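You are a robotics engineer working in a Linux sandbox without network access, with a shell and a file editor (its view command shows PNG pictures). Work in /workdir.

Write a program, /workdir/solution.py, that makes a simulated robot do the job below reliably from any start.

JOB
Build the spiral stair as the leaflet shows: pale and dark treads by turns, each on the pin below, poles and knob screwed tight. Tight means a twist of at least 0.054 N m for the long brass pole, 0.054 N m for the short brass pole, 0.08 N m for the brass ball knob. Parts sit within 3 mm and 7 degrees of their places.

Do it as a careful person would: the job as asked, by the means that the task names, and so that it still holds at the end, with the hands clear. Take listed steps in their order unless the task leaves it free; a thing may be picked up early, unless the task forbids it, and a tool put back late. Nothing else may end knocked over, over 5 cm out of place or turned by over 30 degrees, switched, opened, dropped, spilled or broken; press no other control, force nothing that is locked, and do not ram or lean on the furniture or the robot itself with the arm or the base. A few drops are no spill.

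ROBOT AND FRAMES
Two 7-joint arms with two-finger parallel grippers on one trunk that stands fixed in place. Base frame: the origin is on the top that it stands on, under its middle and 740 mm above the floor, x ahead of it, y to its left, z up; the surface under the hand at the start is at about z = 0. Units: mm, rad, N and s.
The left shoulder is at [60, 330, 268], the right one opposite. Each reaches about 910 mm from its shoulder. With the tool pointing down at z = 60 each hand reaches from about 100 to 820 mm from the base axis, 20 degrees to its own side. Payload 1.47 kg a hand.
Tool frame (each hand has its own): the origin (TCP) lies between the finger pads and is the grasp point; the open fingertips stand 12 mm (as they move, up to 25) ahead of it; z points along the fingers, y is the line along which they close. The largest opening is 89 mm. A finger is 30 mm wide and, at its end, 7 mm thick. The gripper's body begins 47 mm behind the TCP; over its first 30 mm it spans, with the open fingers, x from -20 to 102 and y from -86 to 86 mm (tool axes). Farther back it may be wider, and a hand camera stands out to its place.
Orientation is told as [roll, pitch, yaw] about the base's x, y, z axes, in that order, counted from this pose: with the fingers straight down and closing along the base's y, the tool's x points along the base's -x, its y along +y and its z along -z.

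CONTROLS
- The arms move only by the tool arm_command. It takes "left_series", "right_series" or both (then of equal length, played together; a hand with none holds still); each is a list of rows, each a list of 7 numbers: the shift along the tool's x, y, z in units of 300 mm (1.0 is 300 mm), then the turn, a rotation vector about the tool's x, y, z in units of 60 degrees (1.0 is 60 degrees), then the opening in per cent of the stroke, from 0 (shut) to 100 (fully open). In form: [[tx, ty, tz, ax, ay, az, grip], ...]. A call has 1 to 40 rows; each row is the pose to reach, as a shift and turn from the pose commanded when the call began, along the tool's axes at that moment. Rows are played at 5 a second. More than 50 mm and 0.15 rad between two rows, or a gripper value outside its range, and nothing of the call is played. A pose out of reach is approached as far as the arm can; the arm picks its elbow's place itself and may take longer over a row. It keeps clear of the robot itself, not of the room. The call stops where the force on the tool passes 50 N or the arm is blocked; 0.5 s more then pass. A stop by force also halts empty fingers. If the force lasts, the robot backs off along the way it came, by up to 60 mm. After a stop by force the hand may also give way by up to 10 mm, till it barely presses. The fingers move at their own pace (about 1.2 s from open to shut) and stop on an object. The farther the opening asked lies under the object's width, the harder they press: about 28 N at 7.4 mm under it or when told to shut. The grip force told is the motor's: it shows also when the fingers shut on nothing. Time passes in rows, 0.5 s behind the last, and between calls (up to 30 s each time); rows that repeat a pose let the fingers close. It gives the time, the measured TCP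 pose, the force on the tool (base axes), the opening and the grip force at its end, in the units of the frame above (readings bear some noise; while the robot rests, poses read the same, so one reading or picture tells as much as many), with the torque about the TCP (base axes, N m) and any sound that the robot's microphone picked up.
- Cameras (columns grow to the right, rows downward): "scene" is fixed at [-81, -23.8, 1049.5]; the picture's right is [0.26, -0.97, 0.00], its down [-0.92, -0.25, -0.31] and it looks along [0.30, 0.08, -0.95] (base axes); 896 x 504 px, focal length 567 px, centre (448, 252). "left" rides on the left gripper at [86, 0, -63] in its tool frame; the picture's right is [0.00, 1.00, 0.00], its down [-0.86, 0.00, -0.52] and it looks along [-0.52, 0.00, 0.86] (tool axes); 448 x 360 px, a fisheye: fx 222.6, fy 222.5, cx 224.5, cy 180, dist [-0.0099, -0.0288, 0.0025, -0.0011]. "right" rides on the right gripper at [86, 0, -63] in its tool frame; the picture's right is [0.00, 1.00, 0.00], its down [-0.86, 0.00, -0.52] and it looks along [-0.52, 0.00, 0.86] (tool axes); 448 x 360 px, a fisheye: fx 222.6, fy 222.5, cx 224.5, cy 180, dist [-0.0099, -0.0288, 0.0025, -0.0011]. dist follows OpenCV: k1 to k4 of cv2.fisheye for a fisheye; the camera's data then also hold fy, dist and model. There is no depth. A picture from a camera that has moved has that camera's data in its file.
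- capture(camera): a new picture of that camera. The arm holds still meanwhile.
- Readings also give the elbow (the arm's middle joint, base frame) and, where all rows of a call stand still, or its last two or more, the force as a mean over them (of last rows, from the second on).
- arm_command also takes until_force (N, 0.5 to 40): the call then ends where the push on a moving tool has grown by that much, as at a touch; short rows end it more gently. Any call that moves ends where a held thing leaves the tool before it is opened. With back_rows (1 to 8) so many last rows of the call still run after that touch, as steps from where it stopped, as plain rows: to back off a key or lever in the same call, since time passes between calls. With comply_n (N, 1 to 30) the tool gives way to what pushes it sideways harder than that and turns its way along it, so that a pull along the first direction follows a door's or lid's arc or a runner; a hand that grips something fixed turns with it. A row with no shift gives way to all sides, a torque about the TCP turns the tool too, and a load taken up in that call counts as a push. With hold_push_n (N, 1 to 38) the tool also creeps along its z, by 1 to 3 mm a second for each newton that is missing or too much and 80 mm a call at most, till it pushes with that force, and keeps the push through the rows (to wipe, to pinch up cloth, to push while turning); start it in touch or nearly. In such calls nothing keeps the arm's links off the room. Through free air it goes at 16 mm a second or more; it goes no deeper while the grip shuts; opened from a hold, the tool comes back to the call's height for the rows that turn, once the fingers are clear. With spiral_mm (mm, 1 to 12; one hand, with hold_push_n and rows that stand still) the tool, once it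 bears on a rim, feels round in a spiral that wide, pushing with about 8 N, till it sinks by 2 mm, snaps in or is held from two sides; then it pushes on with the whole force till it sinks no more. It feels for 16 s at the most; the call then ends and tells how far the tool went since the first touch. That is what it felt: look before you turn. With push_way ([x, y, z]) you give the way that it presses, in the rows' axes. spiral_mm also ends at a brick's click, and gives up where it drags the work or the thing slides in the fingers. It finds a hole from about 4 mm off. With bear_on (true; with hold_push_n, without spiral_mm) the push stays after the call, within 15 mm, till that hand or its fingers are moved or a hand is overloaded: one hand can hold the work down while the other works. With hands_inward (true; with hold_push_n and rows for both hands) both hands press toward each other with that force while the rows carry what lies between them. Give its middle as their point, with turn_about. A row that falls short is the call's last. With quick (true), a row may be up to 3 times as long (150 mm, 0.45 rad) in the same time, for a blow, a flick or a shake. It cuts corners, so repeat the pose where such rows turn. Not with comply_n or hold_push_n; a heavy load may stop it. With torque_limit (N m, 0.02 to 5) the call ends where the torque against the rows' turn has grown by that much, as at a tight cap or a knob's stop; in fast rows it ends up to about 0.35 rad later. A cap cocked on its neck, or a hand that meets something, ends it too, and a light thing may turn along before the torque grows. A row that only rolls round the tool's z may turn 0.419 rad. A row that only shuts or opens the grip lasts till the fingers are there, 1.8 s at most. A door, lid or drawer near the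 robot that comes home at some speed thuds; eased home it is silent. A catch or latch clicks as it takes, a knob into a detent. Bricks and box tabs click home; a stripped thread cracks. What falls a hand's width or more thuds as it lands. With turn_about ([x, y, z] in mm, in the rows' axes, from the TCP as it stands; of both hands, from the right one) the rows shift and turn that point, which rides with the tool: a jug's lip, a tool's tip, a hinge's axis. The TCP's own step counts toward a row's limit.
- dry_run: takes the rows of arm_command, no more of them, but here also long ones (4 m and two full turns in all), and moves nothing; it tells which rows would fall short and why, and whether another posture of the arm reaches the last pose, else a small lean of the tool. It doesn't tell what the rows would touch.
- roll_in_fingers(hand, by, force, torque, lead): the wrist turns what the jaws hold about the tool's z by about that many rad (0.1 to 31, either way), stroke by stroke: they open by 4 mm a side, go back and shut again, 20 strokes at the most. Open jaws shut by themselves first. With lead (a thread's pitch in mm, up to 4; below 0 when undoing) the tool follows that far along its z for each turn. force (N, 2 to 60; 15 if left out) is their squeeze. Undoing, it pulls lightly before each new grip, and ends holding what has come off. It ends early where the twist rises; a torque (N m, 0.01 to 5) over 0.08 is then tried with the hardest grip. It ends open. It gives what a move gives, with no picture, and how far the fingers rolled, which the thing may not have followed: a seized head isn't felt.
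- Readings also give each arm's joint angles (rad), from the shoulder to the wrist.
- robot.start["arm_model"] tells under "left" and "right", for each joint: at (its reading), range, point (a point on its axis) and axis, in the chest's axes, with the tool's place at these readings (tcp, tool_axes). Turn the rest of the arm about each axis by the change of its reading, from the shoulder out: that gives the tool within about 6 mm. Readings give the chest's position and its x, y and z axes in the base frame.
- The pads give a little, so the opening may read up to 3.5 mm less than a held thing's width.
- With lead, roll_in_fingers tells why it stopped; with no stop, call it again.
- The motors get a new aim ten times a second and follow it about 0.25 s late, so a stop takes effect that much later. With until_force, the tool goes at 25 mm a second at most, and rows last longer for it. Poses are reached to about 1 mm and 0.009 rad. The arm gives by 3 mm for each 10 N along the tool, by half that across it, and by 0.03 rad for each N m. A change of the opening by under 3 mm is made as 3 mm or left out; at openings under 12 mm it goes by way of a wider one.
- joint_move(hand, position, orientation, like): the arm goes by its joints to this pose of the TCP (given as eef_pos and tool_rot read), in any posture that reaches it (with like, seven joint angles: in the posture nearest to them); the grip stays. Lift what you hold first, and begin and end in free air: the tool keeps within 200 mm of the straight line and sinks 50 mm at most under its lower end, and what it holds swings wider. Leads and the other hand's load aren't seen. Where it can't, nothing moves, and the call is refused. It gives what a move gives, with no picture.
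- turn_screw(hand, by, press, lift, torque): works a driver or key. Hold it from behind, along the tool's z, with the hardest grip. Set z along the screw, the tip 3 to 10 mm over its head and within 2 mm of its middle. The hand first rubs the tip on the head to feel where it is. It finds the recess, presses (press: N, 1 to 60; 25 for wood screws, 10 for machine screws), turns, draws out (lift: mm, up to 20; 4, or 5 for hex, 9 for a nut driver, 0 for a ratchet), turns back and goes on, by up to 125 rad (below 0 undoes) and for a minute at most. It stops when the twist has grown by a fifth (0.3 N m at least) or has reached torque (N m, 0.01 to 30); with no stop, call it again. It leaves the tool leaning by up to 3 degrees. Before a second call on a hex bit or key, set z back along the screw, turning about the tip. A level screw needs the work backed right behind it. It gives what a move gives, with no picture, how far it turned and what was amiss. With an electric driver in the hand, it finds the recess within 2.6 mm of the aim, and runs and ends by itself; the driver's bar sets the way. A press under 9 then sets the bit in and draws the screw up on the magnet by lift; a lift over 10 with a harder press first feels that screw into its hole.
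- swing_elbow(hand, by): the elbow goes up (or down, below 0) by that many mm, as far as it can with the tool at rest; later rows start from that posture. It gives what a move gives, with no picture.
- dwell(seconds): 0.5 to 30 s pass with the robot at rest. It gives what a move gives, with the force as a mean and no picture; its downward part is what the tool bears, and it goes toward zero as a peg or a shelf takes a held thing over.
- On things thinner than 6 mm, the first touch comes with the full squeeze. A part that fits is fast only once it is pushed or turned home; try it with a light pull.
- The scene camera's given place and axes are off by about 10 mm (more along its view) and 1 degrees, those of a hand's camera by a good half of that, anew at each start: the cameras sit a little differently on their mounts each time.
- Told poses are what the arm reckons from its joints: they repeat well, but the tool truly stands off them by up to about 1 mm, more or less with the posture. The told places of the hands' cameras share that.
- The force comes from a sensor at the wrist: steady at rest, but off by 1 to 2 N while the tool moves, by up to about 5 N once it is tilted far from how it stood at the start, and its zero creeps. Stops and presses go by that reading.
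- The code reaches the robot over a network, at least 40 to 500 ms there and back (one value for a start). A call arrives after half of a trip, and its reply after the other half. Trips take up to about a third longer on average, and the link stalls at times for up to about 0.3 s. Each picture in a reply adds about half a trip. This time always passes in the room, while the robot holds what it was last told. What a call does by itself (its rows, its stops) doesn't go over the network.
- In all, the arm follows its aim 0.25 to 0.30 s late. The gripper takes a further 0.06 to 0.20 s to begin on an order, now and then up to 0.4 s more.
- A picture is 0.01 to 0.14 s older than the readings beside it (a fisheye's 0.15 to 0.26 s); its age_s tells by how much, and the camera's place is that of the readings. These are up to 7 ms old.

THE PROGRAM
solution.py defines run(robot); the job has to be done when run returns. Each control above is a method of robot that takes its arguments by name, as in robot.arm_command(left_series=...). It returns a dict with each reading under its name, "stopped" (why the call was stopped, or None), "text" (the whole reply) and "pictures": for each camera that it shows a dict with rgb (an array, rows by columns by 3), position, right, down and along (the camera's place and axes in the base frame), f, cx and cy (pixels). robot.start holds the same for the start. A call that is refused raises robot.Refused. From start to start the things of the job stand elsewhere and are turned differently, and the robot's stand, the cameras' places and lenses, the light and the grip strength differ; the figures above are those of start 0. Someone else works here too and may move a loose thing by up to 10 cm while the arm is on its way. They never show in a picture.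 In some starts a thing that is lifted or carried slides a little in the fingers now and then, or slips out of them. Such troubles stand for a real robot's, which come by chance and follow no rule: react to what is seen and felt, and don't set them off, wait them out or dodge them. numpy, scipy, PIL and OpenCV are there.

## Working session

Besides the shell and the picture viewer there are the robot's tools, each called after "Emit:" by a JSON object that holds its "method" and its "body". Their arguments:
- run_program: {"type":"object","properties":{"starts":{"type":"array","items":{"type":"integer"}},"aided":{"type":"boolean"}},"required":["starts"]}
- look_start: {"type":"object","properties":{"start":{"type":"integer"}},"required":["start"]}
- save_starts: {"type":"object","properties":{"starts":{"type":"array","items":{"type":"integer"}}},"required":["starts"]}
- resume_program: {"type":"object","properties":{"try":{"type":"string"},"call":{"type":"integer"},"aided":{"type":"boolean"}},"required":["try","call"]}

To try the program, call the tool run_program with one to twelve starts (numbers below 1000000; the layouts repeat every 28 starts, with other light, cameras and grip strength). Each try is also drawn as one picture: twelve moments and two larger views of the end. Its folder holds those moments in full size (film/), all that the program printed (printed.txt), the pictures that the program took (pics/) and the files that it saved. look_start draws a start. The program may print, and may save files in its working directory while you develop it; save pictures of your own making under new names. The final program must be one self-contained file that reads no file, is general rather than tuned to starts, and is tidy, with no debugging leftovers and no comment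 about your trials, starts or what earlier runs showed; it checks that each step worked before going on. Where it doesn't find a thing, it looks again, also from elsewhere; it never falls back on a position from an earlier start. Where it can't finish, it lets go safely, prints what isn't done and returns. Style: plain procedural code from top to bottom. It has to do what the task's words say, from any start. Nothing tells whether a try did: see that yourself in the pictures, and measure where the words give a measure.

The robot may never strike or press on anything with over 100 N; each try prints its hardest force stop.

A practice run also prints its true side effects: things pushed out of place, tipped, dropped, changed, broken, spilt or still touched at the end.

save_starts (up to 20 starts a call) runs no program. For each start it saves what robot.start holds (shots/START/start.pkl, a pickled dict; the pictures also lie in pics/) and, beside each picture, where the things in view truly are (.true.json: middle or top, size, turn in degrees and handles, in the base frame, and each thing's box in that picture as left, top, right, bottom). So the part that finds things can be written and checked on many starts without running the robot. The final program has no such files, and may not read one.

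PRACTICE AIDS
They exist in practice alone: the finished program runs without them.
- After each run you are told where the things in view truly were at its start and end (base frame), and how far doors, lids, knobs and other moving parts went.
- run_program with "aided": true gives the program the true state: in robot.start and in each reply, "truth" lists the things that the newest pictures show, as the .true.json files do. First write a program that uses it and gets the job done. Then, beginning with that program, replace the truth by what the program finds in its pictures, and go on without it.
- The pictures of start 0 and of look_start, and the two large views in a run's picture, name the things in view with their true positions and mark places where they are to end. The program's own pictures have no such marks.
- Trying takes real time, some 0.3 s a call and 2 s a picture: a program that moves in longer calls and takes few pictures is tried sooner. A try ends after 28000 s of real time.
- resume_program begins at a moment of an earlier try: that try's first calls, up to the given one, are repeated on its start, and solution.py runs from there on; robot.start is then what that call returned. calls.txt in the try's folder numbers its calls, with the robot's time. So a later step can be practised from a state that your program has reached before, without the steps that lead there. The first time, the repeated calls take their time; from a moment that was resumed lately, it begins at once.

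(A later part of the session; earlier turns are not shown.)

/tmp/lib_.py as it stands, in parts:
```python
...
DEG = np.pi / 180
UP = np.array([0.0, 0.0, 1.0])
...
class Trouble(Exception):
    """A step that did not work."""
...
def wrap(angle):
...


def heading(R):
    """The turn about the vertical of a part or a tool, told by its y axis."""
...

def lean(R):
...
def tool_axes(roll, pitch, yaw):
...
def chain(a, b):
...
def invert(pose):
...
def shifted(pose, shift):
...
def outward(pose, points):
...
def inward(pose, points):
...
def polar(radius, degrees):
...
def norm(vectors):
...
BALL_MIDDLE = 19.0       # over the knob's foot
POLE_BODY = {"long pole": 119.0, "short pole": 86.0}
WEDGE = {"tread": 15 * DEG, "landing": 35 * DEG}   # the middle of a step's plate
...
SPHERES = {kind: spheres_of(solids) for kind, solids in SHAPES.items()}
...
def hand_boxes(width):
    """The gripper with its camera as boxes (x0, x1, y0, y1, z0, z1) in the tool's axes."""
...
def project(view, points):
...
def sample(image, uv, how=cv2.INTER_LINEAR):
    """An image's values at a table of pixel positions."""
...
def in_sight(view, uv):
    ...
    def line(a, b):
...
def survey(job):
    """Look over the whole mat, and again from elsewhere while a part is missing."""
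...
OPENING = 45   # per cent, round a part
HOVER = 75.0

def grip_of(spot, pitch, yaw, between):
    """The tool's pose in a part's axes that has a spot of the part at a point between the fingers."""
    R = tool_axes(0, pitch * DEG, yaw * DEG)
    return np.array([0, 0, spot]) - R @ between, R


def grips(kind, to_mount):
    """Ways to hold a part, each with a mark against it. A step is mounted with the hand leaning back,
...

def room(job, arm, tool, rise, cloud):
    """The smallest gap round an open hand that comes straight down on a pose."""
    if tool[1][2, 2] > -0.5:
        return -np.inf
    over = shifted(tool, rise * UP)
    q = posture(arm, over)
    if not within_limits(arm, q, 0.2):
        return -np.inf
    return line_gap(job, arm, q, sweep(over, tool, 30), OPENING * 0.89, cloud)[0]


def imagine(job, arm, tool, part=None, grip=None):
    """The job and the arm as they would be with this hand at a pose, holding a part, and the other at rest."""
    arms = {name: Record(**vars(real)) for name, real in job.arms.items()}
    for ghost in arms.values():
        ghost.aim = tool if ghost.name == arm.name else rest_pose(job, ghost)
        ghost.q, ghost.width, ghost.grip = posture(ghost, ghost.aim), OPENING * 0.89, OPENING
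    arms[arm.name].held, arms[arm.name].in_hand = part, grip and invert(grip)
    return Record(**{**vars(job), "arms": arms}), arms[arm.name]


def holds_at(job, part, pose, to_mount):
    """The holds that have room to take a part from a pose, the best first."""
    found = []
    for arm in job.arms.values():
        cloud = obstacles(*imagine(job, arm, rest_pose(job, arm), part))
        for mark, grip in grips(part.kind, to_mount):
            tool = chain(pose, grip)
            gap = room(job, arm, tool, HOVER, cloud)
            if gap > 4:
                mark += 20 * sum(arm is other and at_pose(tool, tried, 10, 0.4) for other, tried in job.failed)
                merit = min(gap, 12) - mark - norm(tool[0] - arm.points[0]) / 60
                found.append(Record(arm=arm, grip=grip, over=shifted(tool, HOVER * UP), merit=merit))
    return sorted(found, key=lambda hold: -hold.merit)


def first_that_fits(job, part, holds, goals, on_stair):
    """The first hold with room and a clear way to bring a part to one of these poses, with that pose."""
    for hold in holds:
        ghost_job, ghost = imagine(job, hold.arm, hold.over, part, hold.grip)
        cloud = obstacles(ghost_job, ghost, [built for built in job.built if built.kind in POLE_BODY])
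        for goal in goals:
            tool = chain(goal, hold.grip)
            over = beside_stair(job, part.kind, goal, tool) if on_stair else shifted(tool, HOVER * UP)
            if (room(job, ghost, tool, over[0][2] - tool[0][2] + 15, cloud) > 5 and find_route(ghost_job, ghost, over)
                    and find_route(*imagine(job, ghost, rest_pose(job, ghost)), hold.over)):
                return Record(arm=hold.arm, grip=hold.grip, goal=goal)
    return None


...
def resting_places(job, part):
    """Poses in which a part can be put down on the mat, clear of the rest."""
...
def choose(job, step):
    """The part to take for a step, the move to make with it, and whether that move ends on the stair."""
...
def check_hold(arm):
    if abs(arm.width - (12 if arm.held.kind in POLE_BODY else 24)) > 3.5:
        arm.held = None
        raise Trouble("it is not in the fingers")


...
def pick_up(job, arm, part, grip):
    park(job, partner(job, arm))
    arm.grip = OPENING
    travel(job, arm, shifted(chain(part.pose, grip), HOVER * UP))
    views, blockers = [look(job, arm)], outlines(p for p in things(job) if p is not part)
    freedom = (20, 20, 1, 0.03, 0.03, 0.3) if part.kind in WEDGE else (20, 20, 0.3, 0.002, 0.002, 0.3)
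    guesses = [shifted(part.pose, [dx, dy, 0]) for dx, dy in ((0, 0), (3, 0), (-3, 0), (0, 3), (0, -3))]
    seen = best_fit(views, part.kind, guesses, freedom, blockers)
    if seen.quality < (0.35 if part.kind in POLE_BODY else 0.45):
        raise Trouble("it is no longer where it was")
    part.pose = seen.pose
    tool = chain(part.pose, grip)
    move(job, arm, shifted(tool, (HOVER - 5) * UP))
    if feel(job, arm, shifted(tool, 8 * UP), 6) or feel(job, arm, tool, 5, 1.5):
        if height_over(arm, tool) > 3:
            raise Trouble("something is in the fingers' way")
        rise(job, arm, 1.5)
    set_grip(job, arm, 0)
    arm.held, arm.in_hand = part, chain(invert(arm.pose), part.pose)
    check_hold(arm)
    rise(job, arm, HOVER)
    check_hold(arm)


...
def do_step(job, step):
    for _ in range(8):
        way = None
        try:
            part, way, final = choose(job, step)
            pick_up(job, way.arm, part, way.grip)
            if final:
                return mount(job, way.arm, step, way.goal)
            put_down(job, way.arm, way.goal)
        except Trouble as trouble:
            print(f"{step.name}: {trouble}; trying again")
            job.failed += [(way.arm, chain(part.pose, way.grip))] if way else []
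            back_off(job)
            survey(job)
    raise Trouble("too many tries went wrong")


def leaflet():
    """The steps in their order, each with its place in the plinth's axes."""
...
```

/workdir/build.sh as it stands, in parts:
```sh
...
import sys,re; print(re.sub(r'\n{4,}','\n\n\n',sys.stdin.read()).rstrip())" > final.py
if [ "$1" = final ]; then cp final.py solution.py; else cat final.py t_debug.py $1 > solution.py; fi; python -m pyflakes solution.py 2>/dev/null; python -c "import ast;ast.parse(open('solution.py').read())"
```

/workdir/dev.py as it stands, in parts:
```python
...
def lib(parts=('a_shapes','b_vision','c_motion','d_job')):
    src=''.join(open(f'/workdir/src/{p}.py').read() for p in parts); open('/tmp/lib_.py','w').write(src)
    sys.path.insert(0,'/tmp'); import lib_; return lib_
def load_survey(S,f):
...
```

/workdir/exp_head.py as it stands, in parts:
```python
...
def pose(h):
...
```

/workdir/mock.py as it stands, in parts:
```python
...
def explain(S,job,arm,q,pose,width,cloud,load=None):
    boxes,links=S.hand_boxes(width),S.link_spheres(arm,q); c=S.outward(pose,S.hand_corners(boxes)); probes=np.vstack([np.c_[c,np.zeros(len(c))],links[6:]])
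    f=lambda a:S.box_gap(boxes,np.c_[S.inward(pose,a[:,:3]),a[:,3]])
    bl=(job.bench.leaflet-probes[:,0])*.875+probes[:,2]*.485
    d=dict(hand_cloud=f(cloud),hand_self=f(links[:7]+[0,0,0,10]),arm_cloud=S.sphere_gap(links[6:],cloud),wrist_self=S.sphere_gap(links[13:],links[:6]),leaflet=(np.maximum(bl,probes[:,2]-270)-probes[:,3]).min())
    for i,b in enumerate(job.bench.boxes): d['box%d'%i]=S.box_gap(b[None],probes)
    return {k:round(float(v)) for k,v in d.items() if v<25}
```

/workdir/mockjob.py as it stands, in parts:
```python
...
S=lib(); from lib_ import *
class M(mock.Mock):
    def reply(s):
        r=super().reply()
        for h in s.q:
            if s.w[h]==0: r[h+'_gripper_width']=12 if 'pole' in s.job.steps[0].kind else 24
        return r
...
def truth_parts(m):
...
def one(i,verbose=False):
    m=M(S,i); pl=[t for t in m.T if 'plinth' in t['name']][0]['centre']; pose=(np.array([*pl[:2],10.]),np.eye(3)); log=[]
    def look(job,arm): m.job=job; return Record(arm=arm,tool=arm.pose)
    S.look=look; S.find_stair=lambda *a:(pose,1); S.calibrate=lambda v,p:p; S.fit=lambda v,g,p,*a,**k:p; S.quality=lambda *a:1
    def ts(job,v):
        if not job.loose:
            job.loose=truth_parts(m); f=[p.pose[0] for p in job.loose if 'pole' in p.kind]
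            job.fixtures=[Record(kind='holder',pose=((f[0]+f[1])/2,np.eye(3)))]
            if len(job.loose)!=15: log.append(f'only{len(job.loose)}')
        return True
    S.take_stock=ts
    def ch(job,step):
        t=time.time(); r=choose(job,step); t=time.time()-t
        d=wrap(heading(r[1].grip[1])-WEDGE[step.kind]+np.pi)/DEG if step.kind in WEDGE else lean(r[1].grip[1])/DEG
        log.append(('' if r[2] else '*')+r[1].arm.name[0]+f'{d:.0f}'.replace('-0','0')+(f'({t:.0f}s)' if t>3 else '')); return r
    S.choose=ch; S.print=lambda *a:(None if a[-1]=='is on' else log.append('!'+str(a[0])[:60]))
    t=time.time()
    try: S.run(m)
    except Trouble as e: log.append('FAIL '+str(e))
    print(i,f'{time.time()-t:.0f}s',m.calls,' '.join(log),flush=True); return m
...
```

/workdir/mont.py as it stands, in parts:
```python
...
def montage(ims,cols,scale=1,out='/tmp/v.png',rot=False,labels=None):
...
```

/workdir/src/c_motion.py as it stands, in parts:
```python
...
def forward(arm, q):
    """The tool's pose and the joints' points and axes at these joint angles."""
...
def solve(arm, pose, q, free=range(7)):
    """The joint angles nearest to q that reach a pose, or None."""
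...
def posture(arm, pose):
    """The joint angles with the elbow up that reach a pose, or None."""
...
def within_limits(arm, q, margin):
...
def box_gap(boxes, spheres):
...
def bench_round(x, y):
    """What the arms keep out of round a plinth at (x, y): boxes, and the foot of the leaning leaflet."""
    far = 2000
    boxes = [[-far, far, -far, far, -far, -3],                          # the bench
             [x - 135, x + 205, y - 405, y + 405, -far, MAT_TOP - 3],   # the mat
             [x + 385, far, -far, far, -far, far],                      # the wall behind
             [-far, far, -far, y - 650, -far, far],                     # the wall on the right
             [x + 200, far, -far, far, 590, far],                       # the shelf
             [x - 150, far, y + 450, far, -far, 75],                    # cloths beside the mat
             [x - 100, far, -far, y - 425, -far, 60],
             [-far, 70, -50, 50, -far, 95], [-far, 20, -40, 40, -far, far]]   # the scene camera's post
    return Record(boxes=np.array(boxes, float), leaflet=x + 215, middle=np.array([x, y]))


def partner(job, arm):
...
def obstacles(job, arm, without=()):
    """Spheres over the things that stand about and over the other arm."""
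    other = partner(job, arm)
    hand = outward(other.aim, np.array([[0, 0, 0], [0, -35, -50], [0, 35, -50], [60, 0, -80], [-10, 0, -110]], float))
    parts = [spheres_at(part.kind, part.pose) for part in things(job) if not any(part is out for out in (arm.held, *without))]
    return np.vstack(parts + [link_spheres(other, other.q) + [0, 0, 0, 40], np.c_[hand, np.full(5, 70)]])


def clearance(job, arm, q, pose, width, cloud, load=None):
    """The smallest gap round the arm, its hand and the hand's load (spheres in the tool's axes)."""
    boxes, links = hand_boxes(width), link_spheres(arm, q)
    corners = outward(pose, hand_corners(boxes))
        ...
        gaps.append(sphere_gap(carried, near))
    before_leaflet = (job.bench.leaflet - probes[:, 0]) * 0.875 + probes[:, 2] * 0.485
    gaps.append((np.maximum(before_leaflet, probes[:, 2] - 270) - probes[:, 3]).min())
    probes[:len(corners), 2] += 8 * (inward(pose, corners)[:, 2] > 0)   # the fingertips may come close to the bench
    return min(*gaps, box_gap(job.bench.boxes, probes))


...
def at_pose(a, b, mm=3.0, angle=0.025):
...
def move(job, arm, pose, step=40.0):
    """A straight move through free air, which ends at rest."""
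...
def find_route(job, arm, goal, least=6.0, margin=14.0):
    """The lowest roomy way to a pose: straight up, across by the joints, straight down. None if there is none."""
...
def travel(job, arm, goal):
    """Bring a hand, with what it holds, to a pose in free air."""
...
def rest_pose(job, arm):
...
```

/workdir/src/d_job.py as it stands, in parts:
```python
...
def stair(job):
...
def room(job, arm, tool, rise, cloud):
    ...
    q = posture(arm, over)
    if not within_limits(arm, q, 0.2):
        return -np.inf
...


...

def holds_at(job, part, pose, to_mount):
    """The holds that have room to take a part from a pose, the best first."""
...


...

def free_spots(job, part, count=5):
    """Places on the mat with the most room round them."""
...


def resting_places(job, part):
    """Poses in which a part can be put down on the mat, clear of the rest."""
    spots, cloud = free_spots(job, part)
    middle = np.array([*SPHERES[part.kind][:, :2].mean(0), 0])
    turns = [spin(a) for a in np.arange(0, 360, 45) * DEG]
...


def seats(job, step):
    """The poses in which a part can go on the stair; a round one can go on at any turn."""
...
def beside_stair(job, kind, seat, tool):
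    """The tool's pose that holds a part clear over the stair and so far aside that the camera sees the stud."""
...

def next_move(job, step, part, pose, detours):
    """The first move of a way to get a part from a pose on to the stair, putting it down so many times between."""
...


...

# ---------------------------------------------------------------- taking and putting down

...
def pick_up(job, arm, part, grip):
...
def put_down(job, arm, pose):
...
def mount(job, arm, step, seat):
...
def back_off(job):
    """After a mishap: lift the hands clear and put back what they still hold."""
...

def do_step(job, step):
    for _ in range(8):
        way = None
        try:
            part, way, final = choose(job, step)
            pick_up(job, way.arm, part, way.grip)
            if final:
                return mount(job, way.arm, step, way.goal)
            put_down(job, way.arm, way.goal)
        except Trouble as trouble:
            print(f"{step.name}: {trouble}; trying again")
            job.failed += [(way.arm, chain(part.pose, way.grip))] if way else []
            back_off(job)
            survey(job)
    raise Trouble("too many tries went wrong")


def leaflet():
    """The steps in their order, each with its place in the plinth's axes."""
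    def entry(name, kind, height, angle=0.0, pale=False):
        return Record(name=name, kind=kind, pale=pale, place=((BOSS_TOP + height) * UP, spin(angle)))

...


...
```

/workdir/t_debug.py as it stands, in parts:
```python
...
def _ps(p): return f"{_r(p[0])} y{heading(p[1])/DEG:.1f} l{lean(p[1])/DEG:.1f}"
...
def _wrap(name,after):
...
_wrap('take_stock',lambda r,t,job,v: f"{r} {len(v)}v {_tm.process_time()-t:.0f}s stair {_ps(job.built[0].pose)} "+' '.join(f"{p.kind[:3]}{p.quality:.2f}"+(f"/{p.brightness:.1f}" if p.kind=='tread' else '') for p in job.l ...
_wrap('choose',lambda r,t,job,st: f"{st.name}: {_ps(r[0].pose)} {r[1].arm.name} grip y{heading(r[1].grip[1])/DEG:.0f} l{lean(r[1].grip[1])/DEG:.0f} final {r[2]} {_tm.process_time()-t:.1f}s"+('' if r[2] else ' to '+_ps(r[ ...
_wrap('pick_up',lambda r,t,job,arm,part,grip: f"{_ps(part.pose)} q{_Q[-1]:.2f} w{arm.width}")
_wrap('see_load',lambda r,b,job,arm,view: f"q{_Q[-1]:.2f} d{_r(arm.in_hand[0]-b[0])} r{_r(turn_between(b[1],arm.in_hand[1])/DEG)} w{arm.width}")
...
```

```bash
cd /workdir; cat /tmp/m0.txt | tail -5 | cut -c1-200; cat > /tmp/a.py <<'E'
import sys; sys.path.insert(0,'/workdir')
from mockjob import *
import mockjob
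S.back_off=lambda job:(_ for _ in ()).throw(Trouble('x'))
for i in (1,3,15):
    m=one(i); job=m.job; st=job.steps[0]
    for p in job.loose:
        if p.kind==st.kind and p.pale==st.pale:
            print(p.pose[0].round(),round(heading(p.pose[1])/DEG),len(holds_at(job,p,p.pose,True)),len(holds_at(job,p,p.pose,False)),len(resting_places(job,p)), job.bench.middle)
            for arm in job.arms.values():
                cloud=obstacles(*imagine(job, arm, rest_pose(job, arm), p))
                for mk,g in grips('tread',False)[7::3]:
                    t=chain(p.pose,g); q=posture(arm,t)
                    if q is not None: print('  ',arm.name,round(heading(g[1])/DEG),q.round(2),mock.explain(S,job,arm,q,t,40,cloud))
E
python /tmp/a.py | cut -c1-220
```

```text
1 7s 292 l0 r-45 l0 l-30 *r-20 r45 l0 *l-20 l30 r-30 l0 !tread 8: no hand has room to take it; trying again FAIL x
[538. 186.  10.] 158 0 0 40 [ 325. -130.]
   right 155 [ 0.82  1.08  0.    0.92 -0.    1.15 -1.5 ] {'leaflet': -17, 'box0': 22, 'box1': 12}
   right -145 [ 0.82  1.08  0.    0.92 -0.    1.15 -2.54] {'leaflet': -6, 'box0': 22, 'box1': 12}
   right -5 [ 0.82  1.08  0.    0.92 -0.    1.15  1.29] {'leaflet': -40, 'box0': 22, 'box1': 12}
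   right 55 [ 0.82  1.08  0.    0.92 -0.    1.15  0.25] {'leaflet': -37, 'box0': 22, 'box1': 12}
   left 155 [ 0.29  0.38  0.    2.13 -0.    0.63  2.61] {'leaflet': -17, 'box0': 22, 'box1': 12}
   left -145 [ 0.29  0.38  0.    2.13 -0.    0.63 -2.62] {'leaflet': -6, 'box0': 22, 'box1': 12}
   left -5 [ 0.29  0.38  0.    2.13 -0.    0.63 -0.18] {'leaflet': -40, 'box0': 22, 'box1': 12}
   left 55 [ 0.29  0.38  0.    2.13 -0.    0.63  0.87] {'leaflet': -37, 'box0': 22, 'box1': 12}
[ 172. -250.    3.] 60 0 0 40 [ 325. -130.]
   right 155 [ 0.62 -1.36  0.    3.43 -0.    1.07  0.01] {'hand_cloud': 21, 'hand_self': 9, 'wrist_self': -91, 'box0': 15, 'box1': 5}
   right -145 [ 0.62 -1.36  0.    3.43 -0.    1.07 -1.04] {'hand_self': -3, 'wrist_self': -91, 'box0': 15, 'box1': 5}
   right -5 [ 0.62 -1.36  0.    3.43 -0.    1.07  2.8 ] {'hand_self': -41, 'wrist_self': -91, 'box0': 15, 'box1': 5}
   right 55 [ 0.62 -1.36  0.    3.43 -0.    1.07  1.75] {'hand_self': -9, 'wrist_self': -91, 'box0': 15, 'box1': 5}
   left 155 [ 1.38  0.64  0.    1.71 -0.    0.79  1.99] {'hand_cloud': -21, 'arm_cloud': -29, 'box0': 15, 'box1': 5}
   left -145 [ 1.38  0.64  0.    1.71 -0.    0.79  3.04] {'hand_cloud': -33, 'arm_cloud': -29, 'box0': 15, 'box1': 5}
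   left -5 [ 1.38  0.64  0.    1.71 -0.    0.79 -0.8 ] {'hand_cloud': -71, 'arm_cloud': -29, 'box0': 15, 'box1': 5}
   left 55 [ 1.38  0.64  0.    1.71 -0.    0.79  0.25] {'hand_cloud': -39, 'arm_cloud': -29, 'box0': 15, 'box1': 5}
3 7s 310 l0 r-45 r-15 r-15 l0 l0 *r-20 r0 l0 l0 l15 r15 !tread 10: no hand has room to take it; trying again FAIL x
[521. 202.  10.] 96 0 0 40 [325. -80.]
   right 155 [ 0.86  1.08  0.    0.91  0.    1.15 -0.38] {'leaflet': -8, 'box0': 22, 'box1': 12}
   right -145 [ 0.86  1.08  0.    0.91  0.    1.15 -1.43] {'leaflet': -3, 'box0': 22, 'box1': 12}
   right -5 [0.86 1.08 0.   0.91 0.   1.15 2.41] {'leaflet': -10, 'box0': 22, 'box1': 12}
   right 55 [0.86 1.08 0.   0.91 0.   1.15 1.36] {'leaflet': -24, 'box0': 22, 'box1': 12}
   left 155 [0.27 0.33 0.   2.21 0.   0.6  1.51] {'leaflet': -8, 'box0': 22, 'box1': 12}
   left -145 [0.27 0.33 0.   2.21 0.   0.6  2.56] {'leaflet': -3, 'box0': 22, 'box1': 12}
   left -5 [ 0.27  0.33  0.    2.21  0.    0.6  -1.28] {'leaflet': -10, 'box0': 22, 'box1': 12}
   left 55 [ 0.27  0.33  0.    2.21  0.    0.6  -0.23] {'leaflet': -24, 'box0': 22, 'box1': 12}
15 8s 363 l0 r-15 r45 r0 r-15 l0 *l-40 l-30 r0 l0 *l-20 l-30 *r-40 r15 l0 !tread 11: no hand has room to take it; trying again FAIL x
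[ 134. -242.    2.] 28 0 0 40 [325.  20.]
   left 155 [1.44 0.6  0.   1.78 0.   0.75 1.5 ] {'hand_cloud': -55, 'arm_cloud': -51, 'box0': 14}
   left -145 [1.44 0.6  0.   1.78 0.   0.75 2.54] {'hand_cloud': -47, 'arm_cloud': -51, 'box0': 14, 'box1': 22}
   left -5 [ 1.44  0.6   0.    1.78  0.    0.75 -1.3 ] {'hand_cloud': -76, 'arm_cloud': -51, 'box0': 14}
   left 55 [ 1.44  0.6   0.    1.78  0.    0.75 -0.25] {'hand_cloud': -66, 'arm_cloud': -51, 'box0': 14, 'box1': 24}
```

```bash
cd /workdir; cat > /tmp/a.py <<'E'
import sys; sys.path.insert(0,'/workdir')
from mockjob import *
import json
seen=set()
for f in sorted(glob.glob('runs/023*/log.pkl')):
    for e in pickle.load(open(f,'rb')):
        for t in e.get('truth') or []:
            if any(k in t['name'] for k in ('leaflet','board','holder','stand','rack')) and (f,t['name']) not in seen:
                seen.add((f,t['name'])); print(f,{k:v for k,v in t.items() if k!='box'})
for i in range(28):
    m=M(S,i); pl=np.array([t for t in m.T if 'plinth' in t['name']][0]['centre'][:2])
    out=[]
    for p in truth_parts(m):
        if p.kind in WEDGE:
            h=p.pose[0][:2]; w=round(wrap(heading(p.pose[1])+WEDGE[p.kind])/DEG)
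            for nm,b in (('R',(60,-330)),('L',(60,330)),('P',(0,0))):
                if norm(h-b)<(190 if nm!='P' else 140): out.append(f"{nm}{norm(h-b):.0f}/{wrap(w*DEG-np.arctan2(*(h-b)[::-1]))/DEG:.0f}")
            if h[0]-pl[0]>160: out.append(f"far({h[0]-pl[0]:.0f},{h[1]-pl[1]:.0f})/{w}")
        if p.kind=='knob': out.append(f"k{(p.pose[0][:2]-pl).round()}")
    print(i,pl,len(truth_parts(m)),' '.join(out))
E
python /tmp/a.py | cut -c1-260
```

```text
runs/023_start0/log.pkl {'name': 'stair job board', 'centre': [360.0, 20.0, 16.0], 'size': [800.0, 320.0, 32.0], 'yaw': -90.0, 'tilt': 0, 'foot_top_z': [0.0, 32.0]}
runs/023_start1/log.pkl {'name': 'stair job board', 'centre': [360.0, -130.0, 16.0], 'size': [800.0, 320.0, 32.0], 'yaw': -90.0, 'tilt': 0, 'foot_top_z': [0.0, 32.0]}
runs/023_start2/log.pkl {'name': 'stair job board', 'centre': [360.0, -80.0, 16.0], 'size': [800.0, 320.0, 32.0], 'yaw': -90.0, 'tilt': 0, 'foot_top_z': [0.0, 32.0]}
0 [325.  20.] 15 R185/107 L175/20 k[-20. 381.]
1 [ 325. -130.] 15 R172/17 far(213,316)/173 far(165,74)/116 R138/40 k[  6. 363.]
2 [325. -80.] 15 far(208,313)/-163 R190/-174 k[-19. 344.]
3 [325. -80.] 15 R165/-0 far(196,282)/111 k[ -0. 359.]
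4 [325. -80.] 15 R172/108 far(162,319)/-47 k[-27. 395.]
5 [ 325. -180.] 15 far(223,273)/156 R91/-65 k[  6. 362.]
6 [325.  20.] 15 R138/60 far(185,275)/-171 far(183,23)/108 L175/20 k[-43. 345.]
7 [325. -30.] 15 k[-62. 385.]
8 [325. -80.] 15 R137/116 far(191,279)/60 R157/17 k[-55. 343.]
9 [325. -80.] 15 far(165,19)/96 R145/20 k[-71. 342.]
10 [325.  20.] 15 k[ -6. 377.]
11 [275. -30.] 15 R119/-55 far(176,23)/144 R154/-82 L159/44 k[-16. 337.]
12 [325. -80.] 15 R150/49 far(179,79)/161 far(182,-286)/-167 k[ 22. 317.]
13 [275. -30.] 15 R151/-151 P124/-103 far(164,120)/114 k[-53. 386.]
14 [325. -80.] 15 R165/-0 far(160,158)/-139 k[ 19. 375.]
15 [325.  20.] 15 R115/-7 far(164,61)/125 L175/20 k[-35. 345.]
16 [325. -80.] 15 R121/-100 R150/-49 k[-60. 395.]
17 [325. -80.] 15 R132/61 far(178,-125)/-174 far(202,-297)/-128 k[-31. 418.]
18 [325.  20.] 15 R171/152 L175/20 k[-20. 389.]
19 [325.  20.] 15 R111/-50 L175/20 far(180,-314)/129 k[ 27. 389.]
20 [325.  20.] 15 R159/-109 far(161,158)/-82 L175/20 far(177,-286)/-155 k[-13. 367.]
21 [325. -80.] 15 R179/91 far(170,-274)/-79 k[-73. 330.]
22 [325. -80.] 15 R165/-0 R165/-116 k[-39. 318.]
23 [325. -80.] 15 R163/59 far(211,294)/178 R118/18 far(182,-147)/102 far(204,-290)/-127 k[-39. 398.]
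24 [325. -30.] 15 R138/16 far(171,242)/-145 R156/69 far(190,-170)/-180 k[-26. 390.]
25 [325. -80.] 15 R165/-0 R183/-46 k[-35. 345.]
26 [325. -30.] 15 R147/-126 far(179,315)/-96 far(181,-99)/178 k[ 10. 373.]
27 [325.  20.] 15 R163/131 L175/20 far(187,-246)/-158 k[-47. 344.]
```

```bash
cd /workdir; cat > /tmp/a.py <<'E'
import sys; sys.path.insert(0,'/workdir')
from dev import *
S=lib(); from lib_ import *
ims=[]
for f in sorted(glob.glob('runs/*/survey.pkl'))[:8]:
    V,T,arms=load_survey(S,f); pl=np.array([t for t in T if 'plinth' in t['name']][0]['centre'][:2])
    # the plane of the leaflet: u along y, v up the slope
    v,u=np.meshgrid(np.arange(330,-60,-2.),np.arange(400,-400,-2.),indexing='ij')
    P=np.dstack([pl[0]+215+np.where(v>0,v*.485,v),pl[1]+u,np.maximum(v,0)*.875])
    tot=0;w=1e-9
    for vw in V:
        uv=project(vw,P); k=in_sight(vw,uv)/norm(P-vw.eye)**12; tot=tot+sample(vw.rgb,uv)*k[...,None]*1e28; w=w+k*1e28
    im=(tot/w[...,None]).astype(np.uint8)
    for y in range(-300,301,100): cv2.line(im,(200-y//2,175),(200-y//2,195),(255,0,255))
    cv2.line(im,(0,165),(400,165),(255,0,255)); ims.append(im)
montage(ims,3)
E
python /tmp/a.py
```

```text
(no output)
```

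View /tmp/v.png

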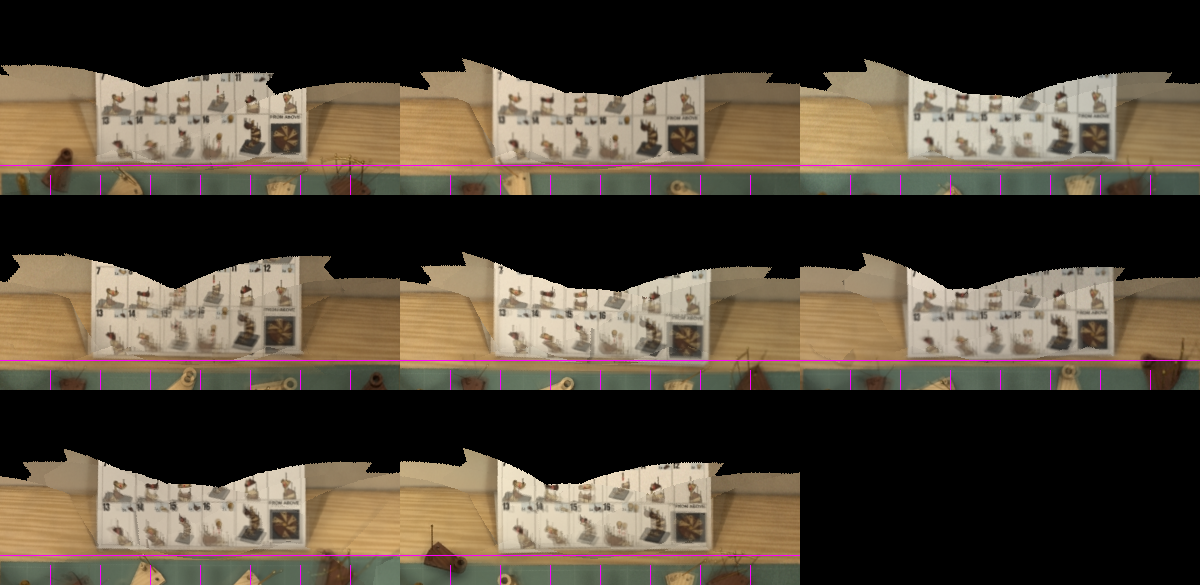

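```bash
cd /workdir; python - <<'E'
p='src/c_motion.py'; s=open(p).read()
s=s.replace('''    """What the arms keep out of round a plinth at (x, y): boxes, and the foot of the leaning leaflet."""''','''    """What the arms keep out of round a plinth at (x, y): boxes, and the leaning leaflet with its side edges."""''')
s=s.replace('''    return Record(boxes=np.array(boxes, float), leaflet=x + 215, middle=np.array([x, y]))''','''    edges = [[x + 221 + 0.485 * up, y + side, 0.875 * up, 7] for side in (-236, 220) for up in range(0, 310, 12)]
    return Record(boxes=np.array(boxes, float), edges=np.array(edges), middle=np.array([x, y]))''')
s=s.replace("return np.vstack(parts + [link_spheres","return np.vstack(parts + [job.bench.edges, link_spheres")
s=s.replace('''    before_leaflet = (job.bench.leaflet - probes[:, 0]) * 0.875 + probes[:, 2] * 0.485
    gaps.append((np.maximum(before_leaflet, probes[:, 2] - 270) - probes[:, 3]).min())
''','''    x, y, z = (probes[:, :3] - [*job.bench.middle, 0]).T
    gaps.append((np.max([(215 - x) * 0.875 + z * 0.485, z - 270, y - 225, -241 - y], 0) - probes[:, 3]).min())   # the leaflet
''')
open(p,'w').write(s)

p='src/d_job.py'; s=open(p).read()
a=s.index('def grip_of('); b=s.index('def room(')
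s=s[:a]+'''def grip_of(spot, between, pitch, yaw, width, mark=0.0, mounts=False):
    """A way to hold a part, with a spot of it at a point between the fingers: the tool's pose in the part's axes,
    the width it takes, a mark against it, and whether the part can go on the stair like that."""
    R = tool_axes(0, pitch * DEG, yaw * DEG)
    return Record(pose=(spot - R @ between, R), width=width, mark=mark, mounts=mounts)


def step_grips(kind):
    """A step is mounted by its hub, with the hand leaning back so that the pole passes between palm and camera.
    To be shifted it may be taken from any side, a tread also by its baluster."""
    back, baluster = WEDGE[kind] / DEG - 180, np.array([*polar(63.2, 10.5), 28])
    mounting = [grip_of(9.5 * UP, [4, 0, 25], 26, back + aside, 24, abs(aside) / 6, True) for aside in range(-45, 46, 15)]
    shifting = [grip_of(height * UP, [x, 0, 25], pitch, back + aside, 24, pitch / 10)
                for height, x, pitch in ((8.5, 0, 0), (10.5, -4, 22), (11.5, -4, 40)) for aside in range(0, 360, 20)]
    if kind == "tread":
        shifting += [grip_of(baluster, [4, 0, 25], pitch, yaw, 2.5, 12) for pitch in (26, 40) for yaw in range(0, 360, 30)]

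    def free(grip):
        rest = SPHERES[kind][SPHERES[kind][:, 2] > 7]
        rest = rest[norm(rest[:, :2] - outward(grip.pose, 25 * UP)[:2]) > 8]
        return all(box_gap(hand_boxes(OPENING * 0.89), np.c_[inward(shifted(grip.pose, lift * UP), rest[:, :3]), rest[:, 3]]) > 1
                   for lift in range(0, 60, 10))

    return mounting + [grip for grip in shifting if free(grip)]


def knob_grips():
    """Along its axis to screw it on, and slanting to take it where it lies and stand it up."""
    return ([grip_of(BALL_MIDDLE * UP, [0, 0, 15], 0, yaw, 24, 0, True) for yaw in range(0, 360, 30)]
            + [grip_of(BALL_MIDDLE * UP, [0, 0, 18], pitch, 180, 24, abs(pitch - 53) / 3) for pitch in (48, 53, 58, 81)]
            + [grip_of(BALL_MIDDLE * UP, [0, 0, 18], -81, 0, 24, 9)])


GRIPS = {"tread": step_grips("tread"), "landing": step_grips("landing"), "knob": knob_grips(),
         **{kind: [grip_of((body - 9) * UP, [0, 0, 0], 0, yaw, 12, 0, True) for yaw in range(0, 360, 30)] for kind, body in POLE_BODY.items()}}


'''+s[b:]
s=s.replace("part, grip and invert(grip)","part, grip and invert(grip.pose)")
s=s.replace('''        for mark, grip in grips(part.kind, to_mount):
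            tool = chain(pose, grip)
            gap = room(job, arm, tool, HOVER, cloud)
            if gap > 4:
                mark += 20''','''        for grip in GRIPS[part.kind]:
            tool = chain(pose, grip.pose)
            gap = room(job, arm, tool, HOVER, cloud) if grip.mounts or not to_mount else 0
            if gap > 4:
                mark = grip.mark + 20''')
s=s.replace("tool = chain(goal, hold.grip)","tool = chain(goal, hold.grip.pose)")
s=s.replace("chain(part.pose, grip)","chain(part.pose, grip.pose)").replace("chain(part.pose, way.grip)","chain(part.pose, way.grip.pose)")
s=s.replace("    if abs(arm.width - (12 if arm.held.kind in POLE_BODY else 24)) > 3.5:","    if abs(arm.width - arm.span) > min(0.6 * arm.span, 3.5):")
s=s.replace("    arm.held, arm.in_hand = part, chain(invert(arm.pose), part.pose)\n","    arm.held, arm.in_hand, arm.span = part, chain(invert(arm.pose), part.pose), grip.width\n")
open(p,'w').write(s)
p='t_debug.py'; s=open(p).read()
s=s.replace("grip y{heading(r[1].grip[1])/DEG:.0f} l{lean(r[1].grip[1])/DEG:.0f}","grip y{heading(r[1].grip.pose[1])/DEG:.0f} l{lean(r[1].grip.pose[1])/DEG:.0f} w{r[1].grip.width}")
open(p,'w').write(s)
p='mockjob.py'; s=open(p).read()
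s=s.replace("r[1].grip[1]","r[1].grip.pose[1]").replace("12 if 'pole' in s.job.steps[0].kind else 24","s.span")
s=s.replace("r=choose(job,step); t=time.time()-t","r=choose(job,step); t=time.time()-t; m.span=r[1].grip.width")
s=s.replace("+r[1].arm.name[0]+","+r[1].arm.name[0]+('B' if m.span<5 else '')+")
s=s.replace("    t=time.time()\n    try:","    S.survey=lambda job:(_ for _ in ()).throw(Trouble('x'))\n    t=time.time()\n    try:")
open(p,'w').write(s)
p='dev.py'; s=open(p).read()
s=s.replace("open('/tmp/lib_.py','w').write(src)\n    sys.path.insert(0,'/tmp')","import os; d=f'/tmp/lib{os.getpid()}'; os.makedirs(d,exist_ok=True); open(d+'/lib_.py','w').write(src)\n    sys.path.insert(0,d)")
open(p,'w').write(s)
E
cat > mockall.sh <<'E'
cd /workdir; (timeout 560 python mockjob.py $(seq 0 2 27) > /tmp/m0.txt 2>&1 & timeout 560 python mockjob.py $(seq 1 2 27) > /tmp/m1.txt 2>&1; wait); sort -n /tmp/m0.txt /tmp/m1.txt | cut -c1-230
E
bash mockall.sh
```

```text
0 95s 459 l0 r0 r-15 l-15 l30 r15 l0 l0 l0 *r-80 l15 r0 *r80 r45 *l-160 r45 r30 *l53(82s) l0
1 88s 470 l0 r-45 l0 l-30 l45 l0 *lB-105 l0 r-30 l0 *r0 r45 r0 l0 *rB75 r0 r0 *l81(76s) *l53 l0
2 9s 414 l0 r-45 l0 r0 l0 l0 l15 l0 l0 *r0 r45 r15 l30 r0 r15 *l53 l0
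3 47s 474 l0 r-45 r-15 r-15 l0 l0 *r0 r0 l0 l0 l15 r15 *l0 l0 *r140 r30 r-30 *l81(35s) *l53 l0
4 12s 411 l0 r0 l0 l0 l15 r0 *r-180 r30 r15 l0 l30 r0 *r20 r0 *rB165 r15 r0 !knob: no hand has room to take it; trying again FAIL x
5 11s 328 l0 r0 r0 l-45 l0 r0 *r0 r0 r15 l0 *l20 l0 l0 !tread 10: no hand has room to take it; trying again FAIL x
6 12s 433 l0 r0 r0 r0 l45 l0 r0 l-45 l0 *l0 l15 *l-160 r15 *l20 l0 *r60 r45 r45 !knob: no hand has room to take it; trying again FAIL x
7 10s 435 l0 r-30 l15 l0 l45 l0 l15 r0 l0 *r0 l-45 l0 *l-100 l0 r0 r0 *l53 l0
8 12s 468 l0 r-45 l0 r0 *l-80 l-45 r45 *r-160 r30 l0 l0 l0 r15 *r60 r0 *r0 r15 r-15 *l53 l0
9 14s 484 l0 r-45 *r160 r0 l0 *r100 r-30 l-15 *r0 r45 r0 l0 *l0 l0 r15 l0 r15 r15 *l58 l0
11 20s 559 l0 r-45 l45 r0 *rB165 r45 *l40 l0 *r-80 l-45 *r0 l-45 l0 *l0 l-45 *rB165 r0 l15 *l-180 r15 *r20 r45 *l53 l0
13 3s 114 l0 r-45 *l100 r-30 !tread 2: no clear way for the left arm; trying again FAIL x
15 13s 442 l0 r-15 r45 r0 r-15 l0 *l0 l-30 r0 l0 *l0 l-30 *l-160 r15 l0 *rB105 *r60 r45 r0 !knob: no hand has room to take it; trying again FAIL x
17 14s 262 l0 r-45 l0 l0 *rB45 *r160 *r160 *r160 *r160 *r160 *r160 *r160 FAIL too many tries went wrong
19 12s 432 l0 r0 r0 r0 l45 r15 *r0 r30 l0 l0 *l0 l-30 *r100 l0 l0 *rB-105 r45 r-45 !knob: no hand has room to take it; trying again FAIL x
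21 12s 422 l0 r-45 r15 l0 *l0 l0 l0 *r0 l-45 r15 l0 l30 r0 l0 *r100 l-30 r0 !knob: no hand has room to take it; trying again FAIL x
23 12s 430 l0 r30 l-15 l0 l30 l0 *lB75 r15 r-30 l0 *r0 r0 r15 l30 *r160 r15 *r0 r0 !knob: no hand has room to take it; trying again FAIL x
25 14s 418 l0 r-45 r15 l0 l45 l15 *l20 r0 r0 l0 *r0 r45 r15 l30 *rB75 r30 r0 !knob: no hand has room to take it; trying again FAIL x
27 13s 433 l0 r-45 r0 r0 l0 l0 *l0 l-30 r0 l0 l0 *l20 l15 *r80 r45 *l-160 r15 *r20 r15 !knob: no hand has room to take it; trying again FAIL x
```

```bash
cd /workdir; python - <<'E'
p='src/d_job.py'; s=open(p).read()
a=s.index('def holds_at('); b=s.index('def free_spots')
s=s[:a]+'''def holds_at(job, part, pose, grips):
    """The holds that have room to take a part from a pose, the best first."""
    found = []
    for arm in job.arms.values():
        resting = imagine(job, arm, rest_pose(job, arm), part)
        cloud, cloud_without_poles = obstacles(*resting), obstacles(*resting, [p for p in job.built if p.kind in POLE_BODY])
        for grip in grips:
            tool = chain(pose, grip.pose)
            gap = room(job, arm, tool, HOVER, cloud)
            if gap > 4:
                mark = grip.mark + 20 * sum(arm is other and at_pose(tool, tried, 10, 0.4) for other, tried in job.failed)
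                merit = min(gap, 12) - mark - norm(tool[0] - arm.points[0]) / 60
                found.append(Record(arm=arm, grip=grip, over=shifted(tool, HOVER * UP), merit=merit, clouds=(cloud, cloud_without_poles)))
    return sorted(found, key=lambda hold: -hold.merit)


def first_that_fits(job, part, holds, goals, on_stair=False):
    """The first hold with room and a clear way to bring a part to one of these poses, as a move."""
    for hold in holds:
        arm, grip = hold.arm, hold.grip
        for goal in goals:
            tool = chain(goal, grip.pose)
            over = beside_stair(job, part.kind, goal, tool) if on_stair else shifted(tool, HOVER * UP)
            if (room(job, arm, tool, over[0][2] - tool[0][2] + 15, hold.clouds[on_stair]) > 5
                    and find_route(*imagine(job, arm, hold.over, part, grip), over)
                    and find_route(*imagine(job, arm, rest_pose(job, arm)), hold.over)):
                return Record(arm=arm, grip=grip, goal=goal)
    return None


'''+s[b:]
a=s.index('def next_move('); b=s.index('# ---------------------------------------------------------------- taking and')
s=s[:a]+'''def mounting_move(job, step, part, pose):
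    """The move that takes a part from a pose straight on to the stair, or None."""
    if part.kind not in WEDGE and lean(pose[1]) > 0.3:
        return None
    holds = holds_at(job, part, pose, [grip for grip in GRIPS[part.kind] if grip.mounts])
    return first_that_fits(job, part, holds, seats(job, step), True)


def moves_by_way_of(job, step, part, pose, places, stops):
    """Moves that bring a part from a pose on to the stair, putting it down at so many of these places between."""
    if not stops:
        last = mounting_move(job, step, part, pose)
        return last and [last]
    holds = holds_at(job, part, pose, GRIPS[part.kind])[:12]
    for place in places:
        first = first_that_fits(job, part, holds, [place])
        rest = first and moves_by_way_of(job, step, part, place, places, stops - 1)
        if rest:
            return [first] + rest
    return None


def choose(job, step):
    """The part to take for a step and the fewest moves that get it on to the stair."""
    parts = [part for part in job.loose if part.kind == step.kind and (step.kind != "tread" or part.pale == step.pale)]
    parts.sort(key=lambda part: norm(part.pose[0] - job.built[0].pose[0]))
    for stops in range(3):
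        for part in parts:
            moves = moves_by_way_of(job, step, part, part.pose, resting_places(job, part) if stops else [], stops)
            if moves:
                return part, moves
    raise Trouble("no hand has room to take it" if parts else "it is not to be seen")


'''+s[b:]
s=s.replace('''    spots, cloud = free_spots(job, part)
''','''    if part.kind in POLE_BODY:
        return []
    spots, cloud = free_spots(job, part)
''')
a=s.index('def do_step'); b=s.index('def leaflet')
s=s[:a]+'''def do_step(job, step):
    for _ in range(6):
        way = None
        try:
            part, moves = choose(job, step)
            for way in moves[:-1]:
                pick_up(job, way.arm, part, way.grip)
                put_down(job, way.arm, way.goal)
            way = moves[-1]
            pick_up(job, way.arm, part, way.grip)
            return mount(job, way.arm, step, way.goal)
        except Trouble as trouble:
            print(f"{step.name}: {trouble}; trying again")
            job.failed += [(way.arm, chain(part.pose, way.grip.pose))] if way else []
            back_off(job)
            survey(job)
    raise Trouble("too many tries went wrong")


'''+s[b:]
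open(p,'w').write(s)
p='t_debug.py'; s=open(p).read()
a=s.index("_wrap('choose'"); b=s.index("_wrap('pick_up'")
s=s[:a]+'''_wrap('choose',lambda r,t,job,st: f"{st.name}: {_ps(r[0].pose)} {_tm.process_time()-t:.1f}s "+' > '.join(f"{m.arm.name} y{heading(m.grip.pose[1])/DEG:.0f} l{lean(m.grip.pose[1])/DEG:.0f} w{m.grip.width}"+('' if m is r[1][-1] else ' to '+_ps(m.goal)) for m in r[1]))
'''+s[b:]
open(p,'w').write(s)
p='mockjob.py'; s=open(p).read()
a=s.index("    def ch("); b=s.index("    S.choose=ch")
s=s[:a]+'''    def ch(job,step):
        t=time.time(); r=choose(job,step); t=time.time()-t
        d=lambda g:wrap(heading(g.pose[1])-WEDGE[step.kind]+np.pi)/DEG if step.kind in WEDGE else lean(g.pose[1])/DEG
        log.append('>'.join(w.arm.name[0]+('B' if w.grip.width<5 else '')+f'{d(w.grip):.0f}'.replace('-0','0') for w in r[1])+(f'({t:.0f}s)' if t>3 else '')); return r
    def pu(job,arm,part,grip): m.span=grip.width; return pick_up(job,arm,part,grip)
    S.pick_up=pu
'''+s[b:]
open(p,'w').write(s)
p='mock.py'; s=open(p).read()
s=s.replace("bl=(job.bench.leaflet-probes[:,0])*.875+probes[:,2]*.485","x,y,z=(probes[:,:3]-[*job.bench.middle,0]).T; bl=np.max([(215-x)*.875+z*.485,y-225,-241-y],0)")
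open(p,'w').write(s)
E
cat > /tmp/a.py <<'E'
import sys; sys.path.insert(0,'/workdir')
from mockjob import *
for i in (4,5,13,17):
    m=one(i); job=m.job; st=job.steps[0] if job.steps else None
    for p in job.loose:
        if st and p.kind==st.kind and (p.kind!='tread' or p.pale==st.pale):
            H=holds_at(job,p,p.pose,GRIPS[p.kind])
            print(p.pose[0].round(),round(heading(p.pose[1])/DEG),len(H),len(resting_places(job,p)), job.bench.middle)
            if H: continue
            for arm in job.arms.values():
                cloud=obstacles(*imagine(job, arm, rest_pose(job, arm), p)); out=[]
                for g in GRIPS[p.kind]:
                    t=chain(p.pose,g.pose); q=posture(arm,t)
                    if q is not None and t[1][2,2]<-.5:
                        e=mock.explain(S,job,arm,q,t,40,cloud); out.append((clearance(job,arm,q,t,40,cloud),f"{arm.name} {heading(g.pose[1])/DEG:.0f} {lean(g.pose[1])/DEG:.0f} {g.width} {q.round(2)} {e}"))
                for o in sorted(out)[::-1][:3]: print('   ',round(o[0]),o[1])
E
timeout 500 python /tmp/a.py | cut -c1-220
```

```text
4 12s 411 l0 r0 l0 l0 l15 r0 r-180>r15 r15 l0 l30 r0 r20>r0 rB165>r15 r0 !knob: no hand has room to take it; trying again FAIL x
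[298. 315.  19.] -155 0 80 [325. -80.]
    -27 right 180 58 24 [ 1.31  0.76  0.    1.59 -0.56  0.6  -1.84] {'hand_cloud': -1, 'arm_cloud': -27, 'box0': 15, 'box1': 5, 'box5': 3}
    -38 right 180 53 24 [ 1.32  0.75  0.    1.63 -0.74  0.56 -1.66] {'hand_cloud': -9, 'arm_cloud': -38, 'box0': 14, 'box1': 4, 'box5': 5}
    -46 right 180 48 24 [ 1.33  0.75  0.    1.66 -0.93  0.55 -1.48] {'hand_cloud': -15, 'arm_cloud': -46, 'box0': 14, 'box1': 4, 'box5': 7}
    -4 left 180 81 24 [ 0.1  -0.45  0.    3.11 -0.    0.48 -2.6 ] {'wrist_self': 4, 'box0': 18, 'box1': 8, 'box5': -4}
    -4 left -0 81 24 [ 0.1  -0.45  0.    3.11 -0.    0.48  0.54] {'wrist_self': 4, 'box0': 18, 'box1': 8, 'box5': -4}
    -49 left 180 48 24 [ 0.12 -0.63  0.    3.29 -1.68  0.29 -0.98] {'hand_self': 15, 'wrist_self': -49, 'box0': 14, 'box1': 4, 'box5': 7}
5 10s 328 l0 r0 r0 l-45 l0 r0 r0>r0 r15 l0 l20>l0 l0 !tread 10: no hand has room to take it; trying again FAIL x
[ 145. -298.    6.] -59 0 40 [ 325. -180.]
    21 right -0 40 2.5 [-0.62 -0.17  0.    2.88  0.29  1.11 -2.95] {'hand_cloud': 24, 'hand_self': 21, 'box1': 18}
    19 right 30 40 2.5 [-0.33 -0.09  0.    2.79  0.12  1.14 -3.06] {'hand_cloud': 19, 'hand_self': 23, 'box1': 18}
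    10 right -0 26 2.5 [-0.52 -0.52  0.    3.07  0.26  1.01 -2.81] {'hand_self': 10, 'wrist_self': 18, 'box1': 21}
    -12 left 120 40 2.5 [ 1.29  0.71  0.    1.7   1.21  0.51 -1.82] {'hand_cloud': -10, 'arm_cloud': -12, 'box1': 18}
    -14 left 90 40 2.5 [ 1.17  0.9   0.    1.34  0.86  0.99 -1.95] {'hand_cloud': -9, 'arm_cloud': -14, 'box1': 18}
    -18 left 120 26 2.5 [ 1.32  0.73  0.    1.63  0.63  0.54 -1.27] {'hand_cloud': -18, 'arm_cloud': 23, 'box1': 21}
13 4s 114 l0 r-45 l100>r-30 !tread 2: no clear way for the left arm; trying again FAIL x
[ 304. -218.    7.] 135 62 32 [275. -30.]
[385. 220.  10.] -15 29 25 [275. -30.]
[  83. -123.    6.] -45 12 22 [275. -30.]
[ 280. -280.   10.] -15 26 31 [275. -30.]
[280. 220.  10.] -15 49 31 [275. -30.]
17 8s 306 l0 r-45 l0 l0 rB45>r30 l0 r0>r30 r30 l0 l20>r30 !tread 8: no clear way for the left arm; trying again FAIL x
[435. 170.  10.] -15 81 40 [325. -80.]
[ 307. -314.    7.] 45 56 40 [325. -80.]
```

```bash
cd /workdir; python - <<'E'
p='src/c_motion.py'; s=open(p).read()
s=s.replace('''             [x - 150, far, y + 450, far, -far, 75],                    # cloths beside the mat
''','''             [x - 150, far, y + 450, far, -far, 45],                    # cloths beside the mat
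             [x - 150, far, y + 490, far, -far, 100],
''')
open(p,'w').write(s)
p='src/d_job.py'; s=open(p).read()
s=s.replace("for pitch in (26, 40) for yaw in range(0, 360, 30)]","for pitch in (26, 40) for yaw in range(0, 360, 20)]").replace("within_limits(arm, q, 0.2)","within_limits(arm, q, 0.15)")
open(p,'w').write(s)
E
cat > /tmp/a.py <<'E'
import sys; sys.path.insert(0,'/workdir')
from mockjob import *
def tr(job,arm,goal):
    if find_route(job,arm,goal,2.) is None:
        cloud=obstacles(job,arm); print(arm.name,arm.held and arm.held.kind,'from',arm.aim[0].round(),arm.q.round(2),'to',goal[0].round(),posture(arm,goal).round(2),partner(job,arm).parked)
        for nm,q,p in (('start',arm.q,arm.aim),('goal',posture(arm,goal),goal)):
            for h in (0,40,80,120,200):
                t=shifted(p,h*UP); q=solve(arm,t,q); print('  ',nm,h,q is not None and (q.round(2),mock.explain(S,job,arm,q,t,40,cloud)))
        for q in np.linspace(arm.q,posture(arm,goal),8): print('   ',forward(arm,q)[0][0].round(),mock.explain(S,job,arm,q,forward(arm,q)[0],40,cloud))
    travel(job,arm,goal)
S.travel=tr
for i in (13,17): m=one(i)
E
timeout 500 python /tmp/a.py | cut -c1-220
```

```text
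13 20s 484 l0 r-30 l45 r0 l15 l-15 l100>l-15 r15 l0 l-160>r15 l0>l0 r160>r45 l160>r15 r-30 !knob: no hand has room to take it; trying again FAIL x
left None from [ 307. -314.  116.] [1.2  0.92 0.   0.99 0.   1.23 2.6 ] to [330. 320. 250.] [ 0.04 -0.73  0.    2.59 -0.    1.28 -0.84] True
   start 0 (array([1.2 , 0.92, 0.  , 0.99, 0.  , 1.23, 2.6 ]), {'hand_cloud': 22, 'arm_cloud': 15})
   start 40 (array([1.2 , 0.91, 0.  , 0.9 , 0.  , 1.33, 2.6 ]), {'hand_cloud': 6, 'arm_cloud': 15})
   start 80 (array([ 1.2 ,  0.92, -0.  ,  0.76,  0.  ,  1.46,  2.6 ]), {'hand_cloud': 5, 'arm_cloud': -2})
   start 120 False
numpy/linalg/_linalg.py:2431: RuntimeWarning: invalid value encountered in det
  r = _umath_linalg.det(a, signature=signature)
Traceback (most recent call last):
  File "/tmp/a.py", line 12, in <module>
    for i in (13,17): m=one(i)
                        ~~~^^^
  File "/workdir/mockjob.py", line 46, in one
    try: S.run(m)
         ~~~~~^^^
  File "/tmp/lib3391/lib_.py", line 1344, in run
    do_step(job, job.steps[0])
    ~~~~~~~^^^^^^^^^^^^^^^^^^^
  File "/tmp/lib3391/lib_.py", line 1313, in do_step
    pick_up(job, way.arm, part, way.grip)
    ~~~~~~~^^^^^^^^^^^^^^^^^^^^^^^^^^^^^^
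  File "/workdir/mockjob.py", line 41, in pu
    def pu(job,arm,part,grip): m.span=grip.width; return pick_up(job,arm,part,grip)
                                                         ~~~~~~~^^^^^^^^^^^^^^^^^^^
  File "/tmp/lib3391/lib_.py", line 1151, in pick_up
    park(job, partner(job, arm))
    ~~~~^^^^^^^^^^^^^^^^^^^^^^^^
  File "/tmp/lib3391/lib_.py", line 859, in park
    travel(job, arm, rest_pose(job, arm))
    ~~~~~~^^^^^^^^^^^^^^^^^^^^^^^^^^^^^^^
  File "/tmp/a.py", line 8, in tr
    t=shifted(p,h*UP); q=solve(arm,t,q); print('  ',nm,h,q is not None and (q.round(2),mock.explain(S,job,arm,q,t,40,cloud)))
                         ~~~~~^^^^^^^^^
  File "/tmp/lib3391/lib_.py", line 627, in solve
    error = np.r_[(pose[0] - p) / 300, turn_between(R, pose[1])]
                                       ~~~~~~~~~~~~^^^^^^^^^^^^
  File "/tmp/lib3391/lib_.py", line 31, in turn_between
    return Rotation.from_matrix(R1 @ R0.T).as_rotvec()
           ~~~~~~~~~~~~~~~~~~~~^^^^^^^^^^^
  File "scipy/spatial/transform/_rotation.pyx", line 1159, in scipy.spatial.transform._rotation.Rotation.from_matrix
numpy.linalg.LinAlgError: SVD did not converge
```

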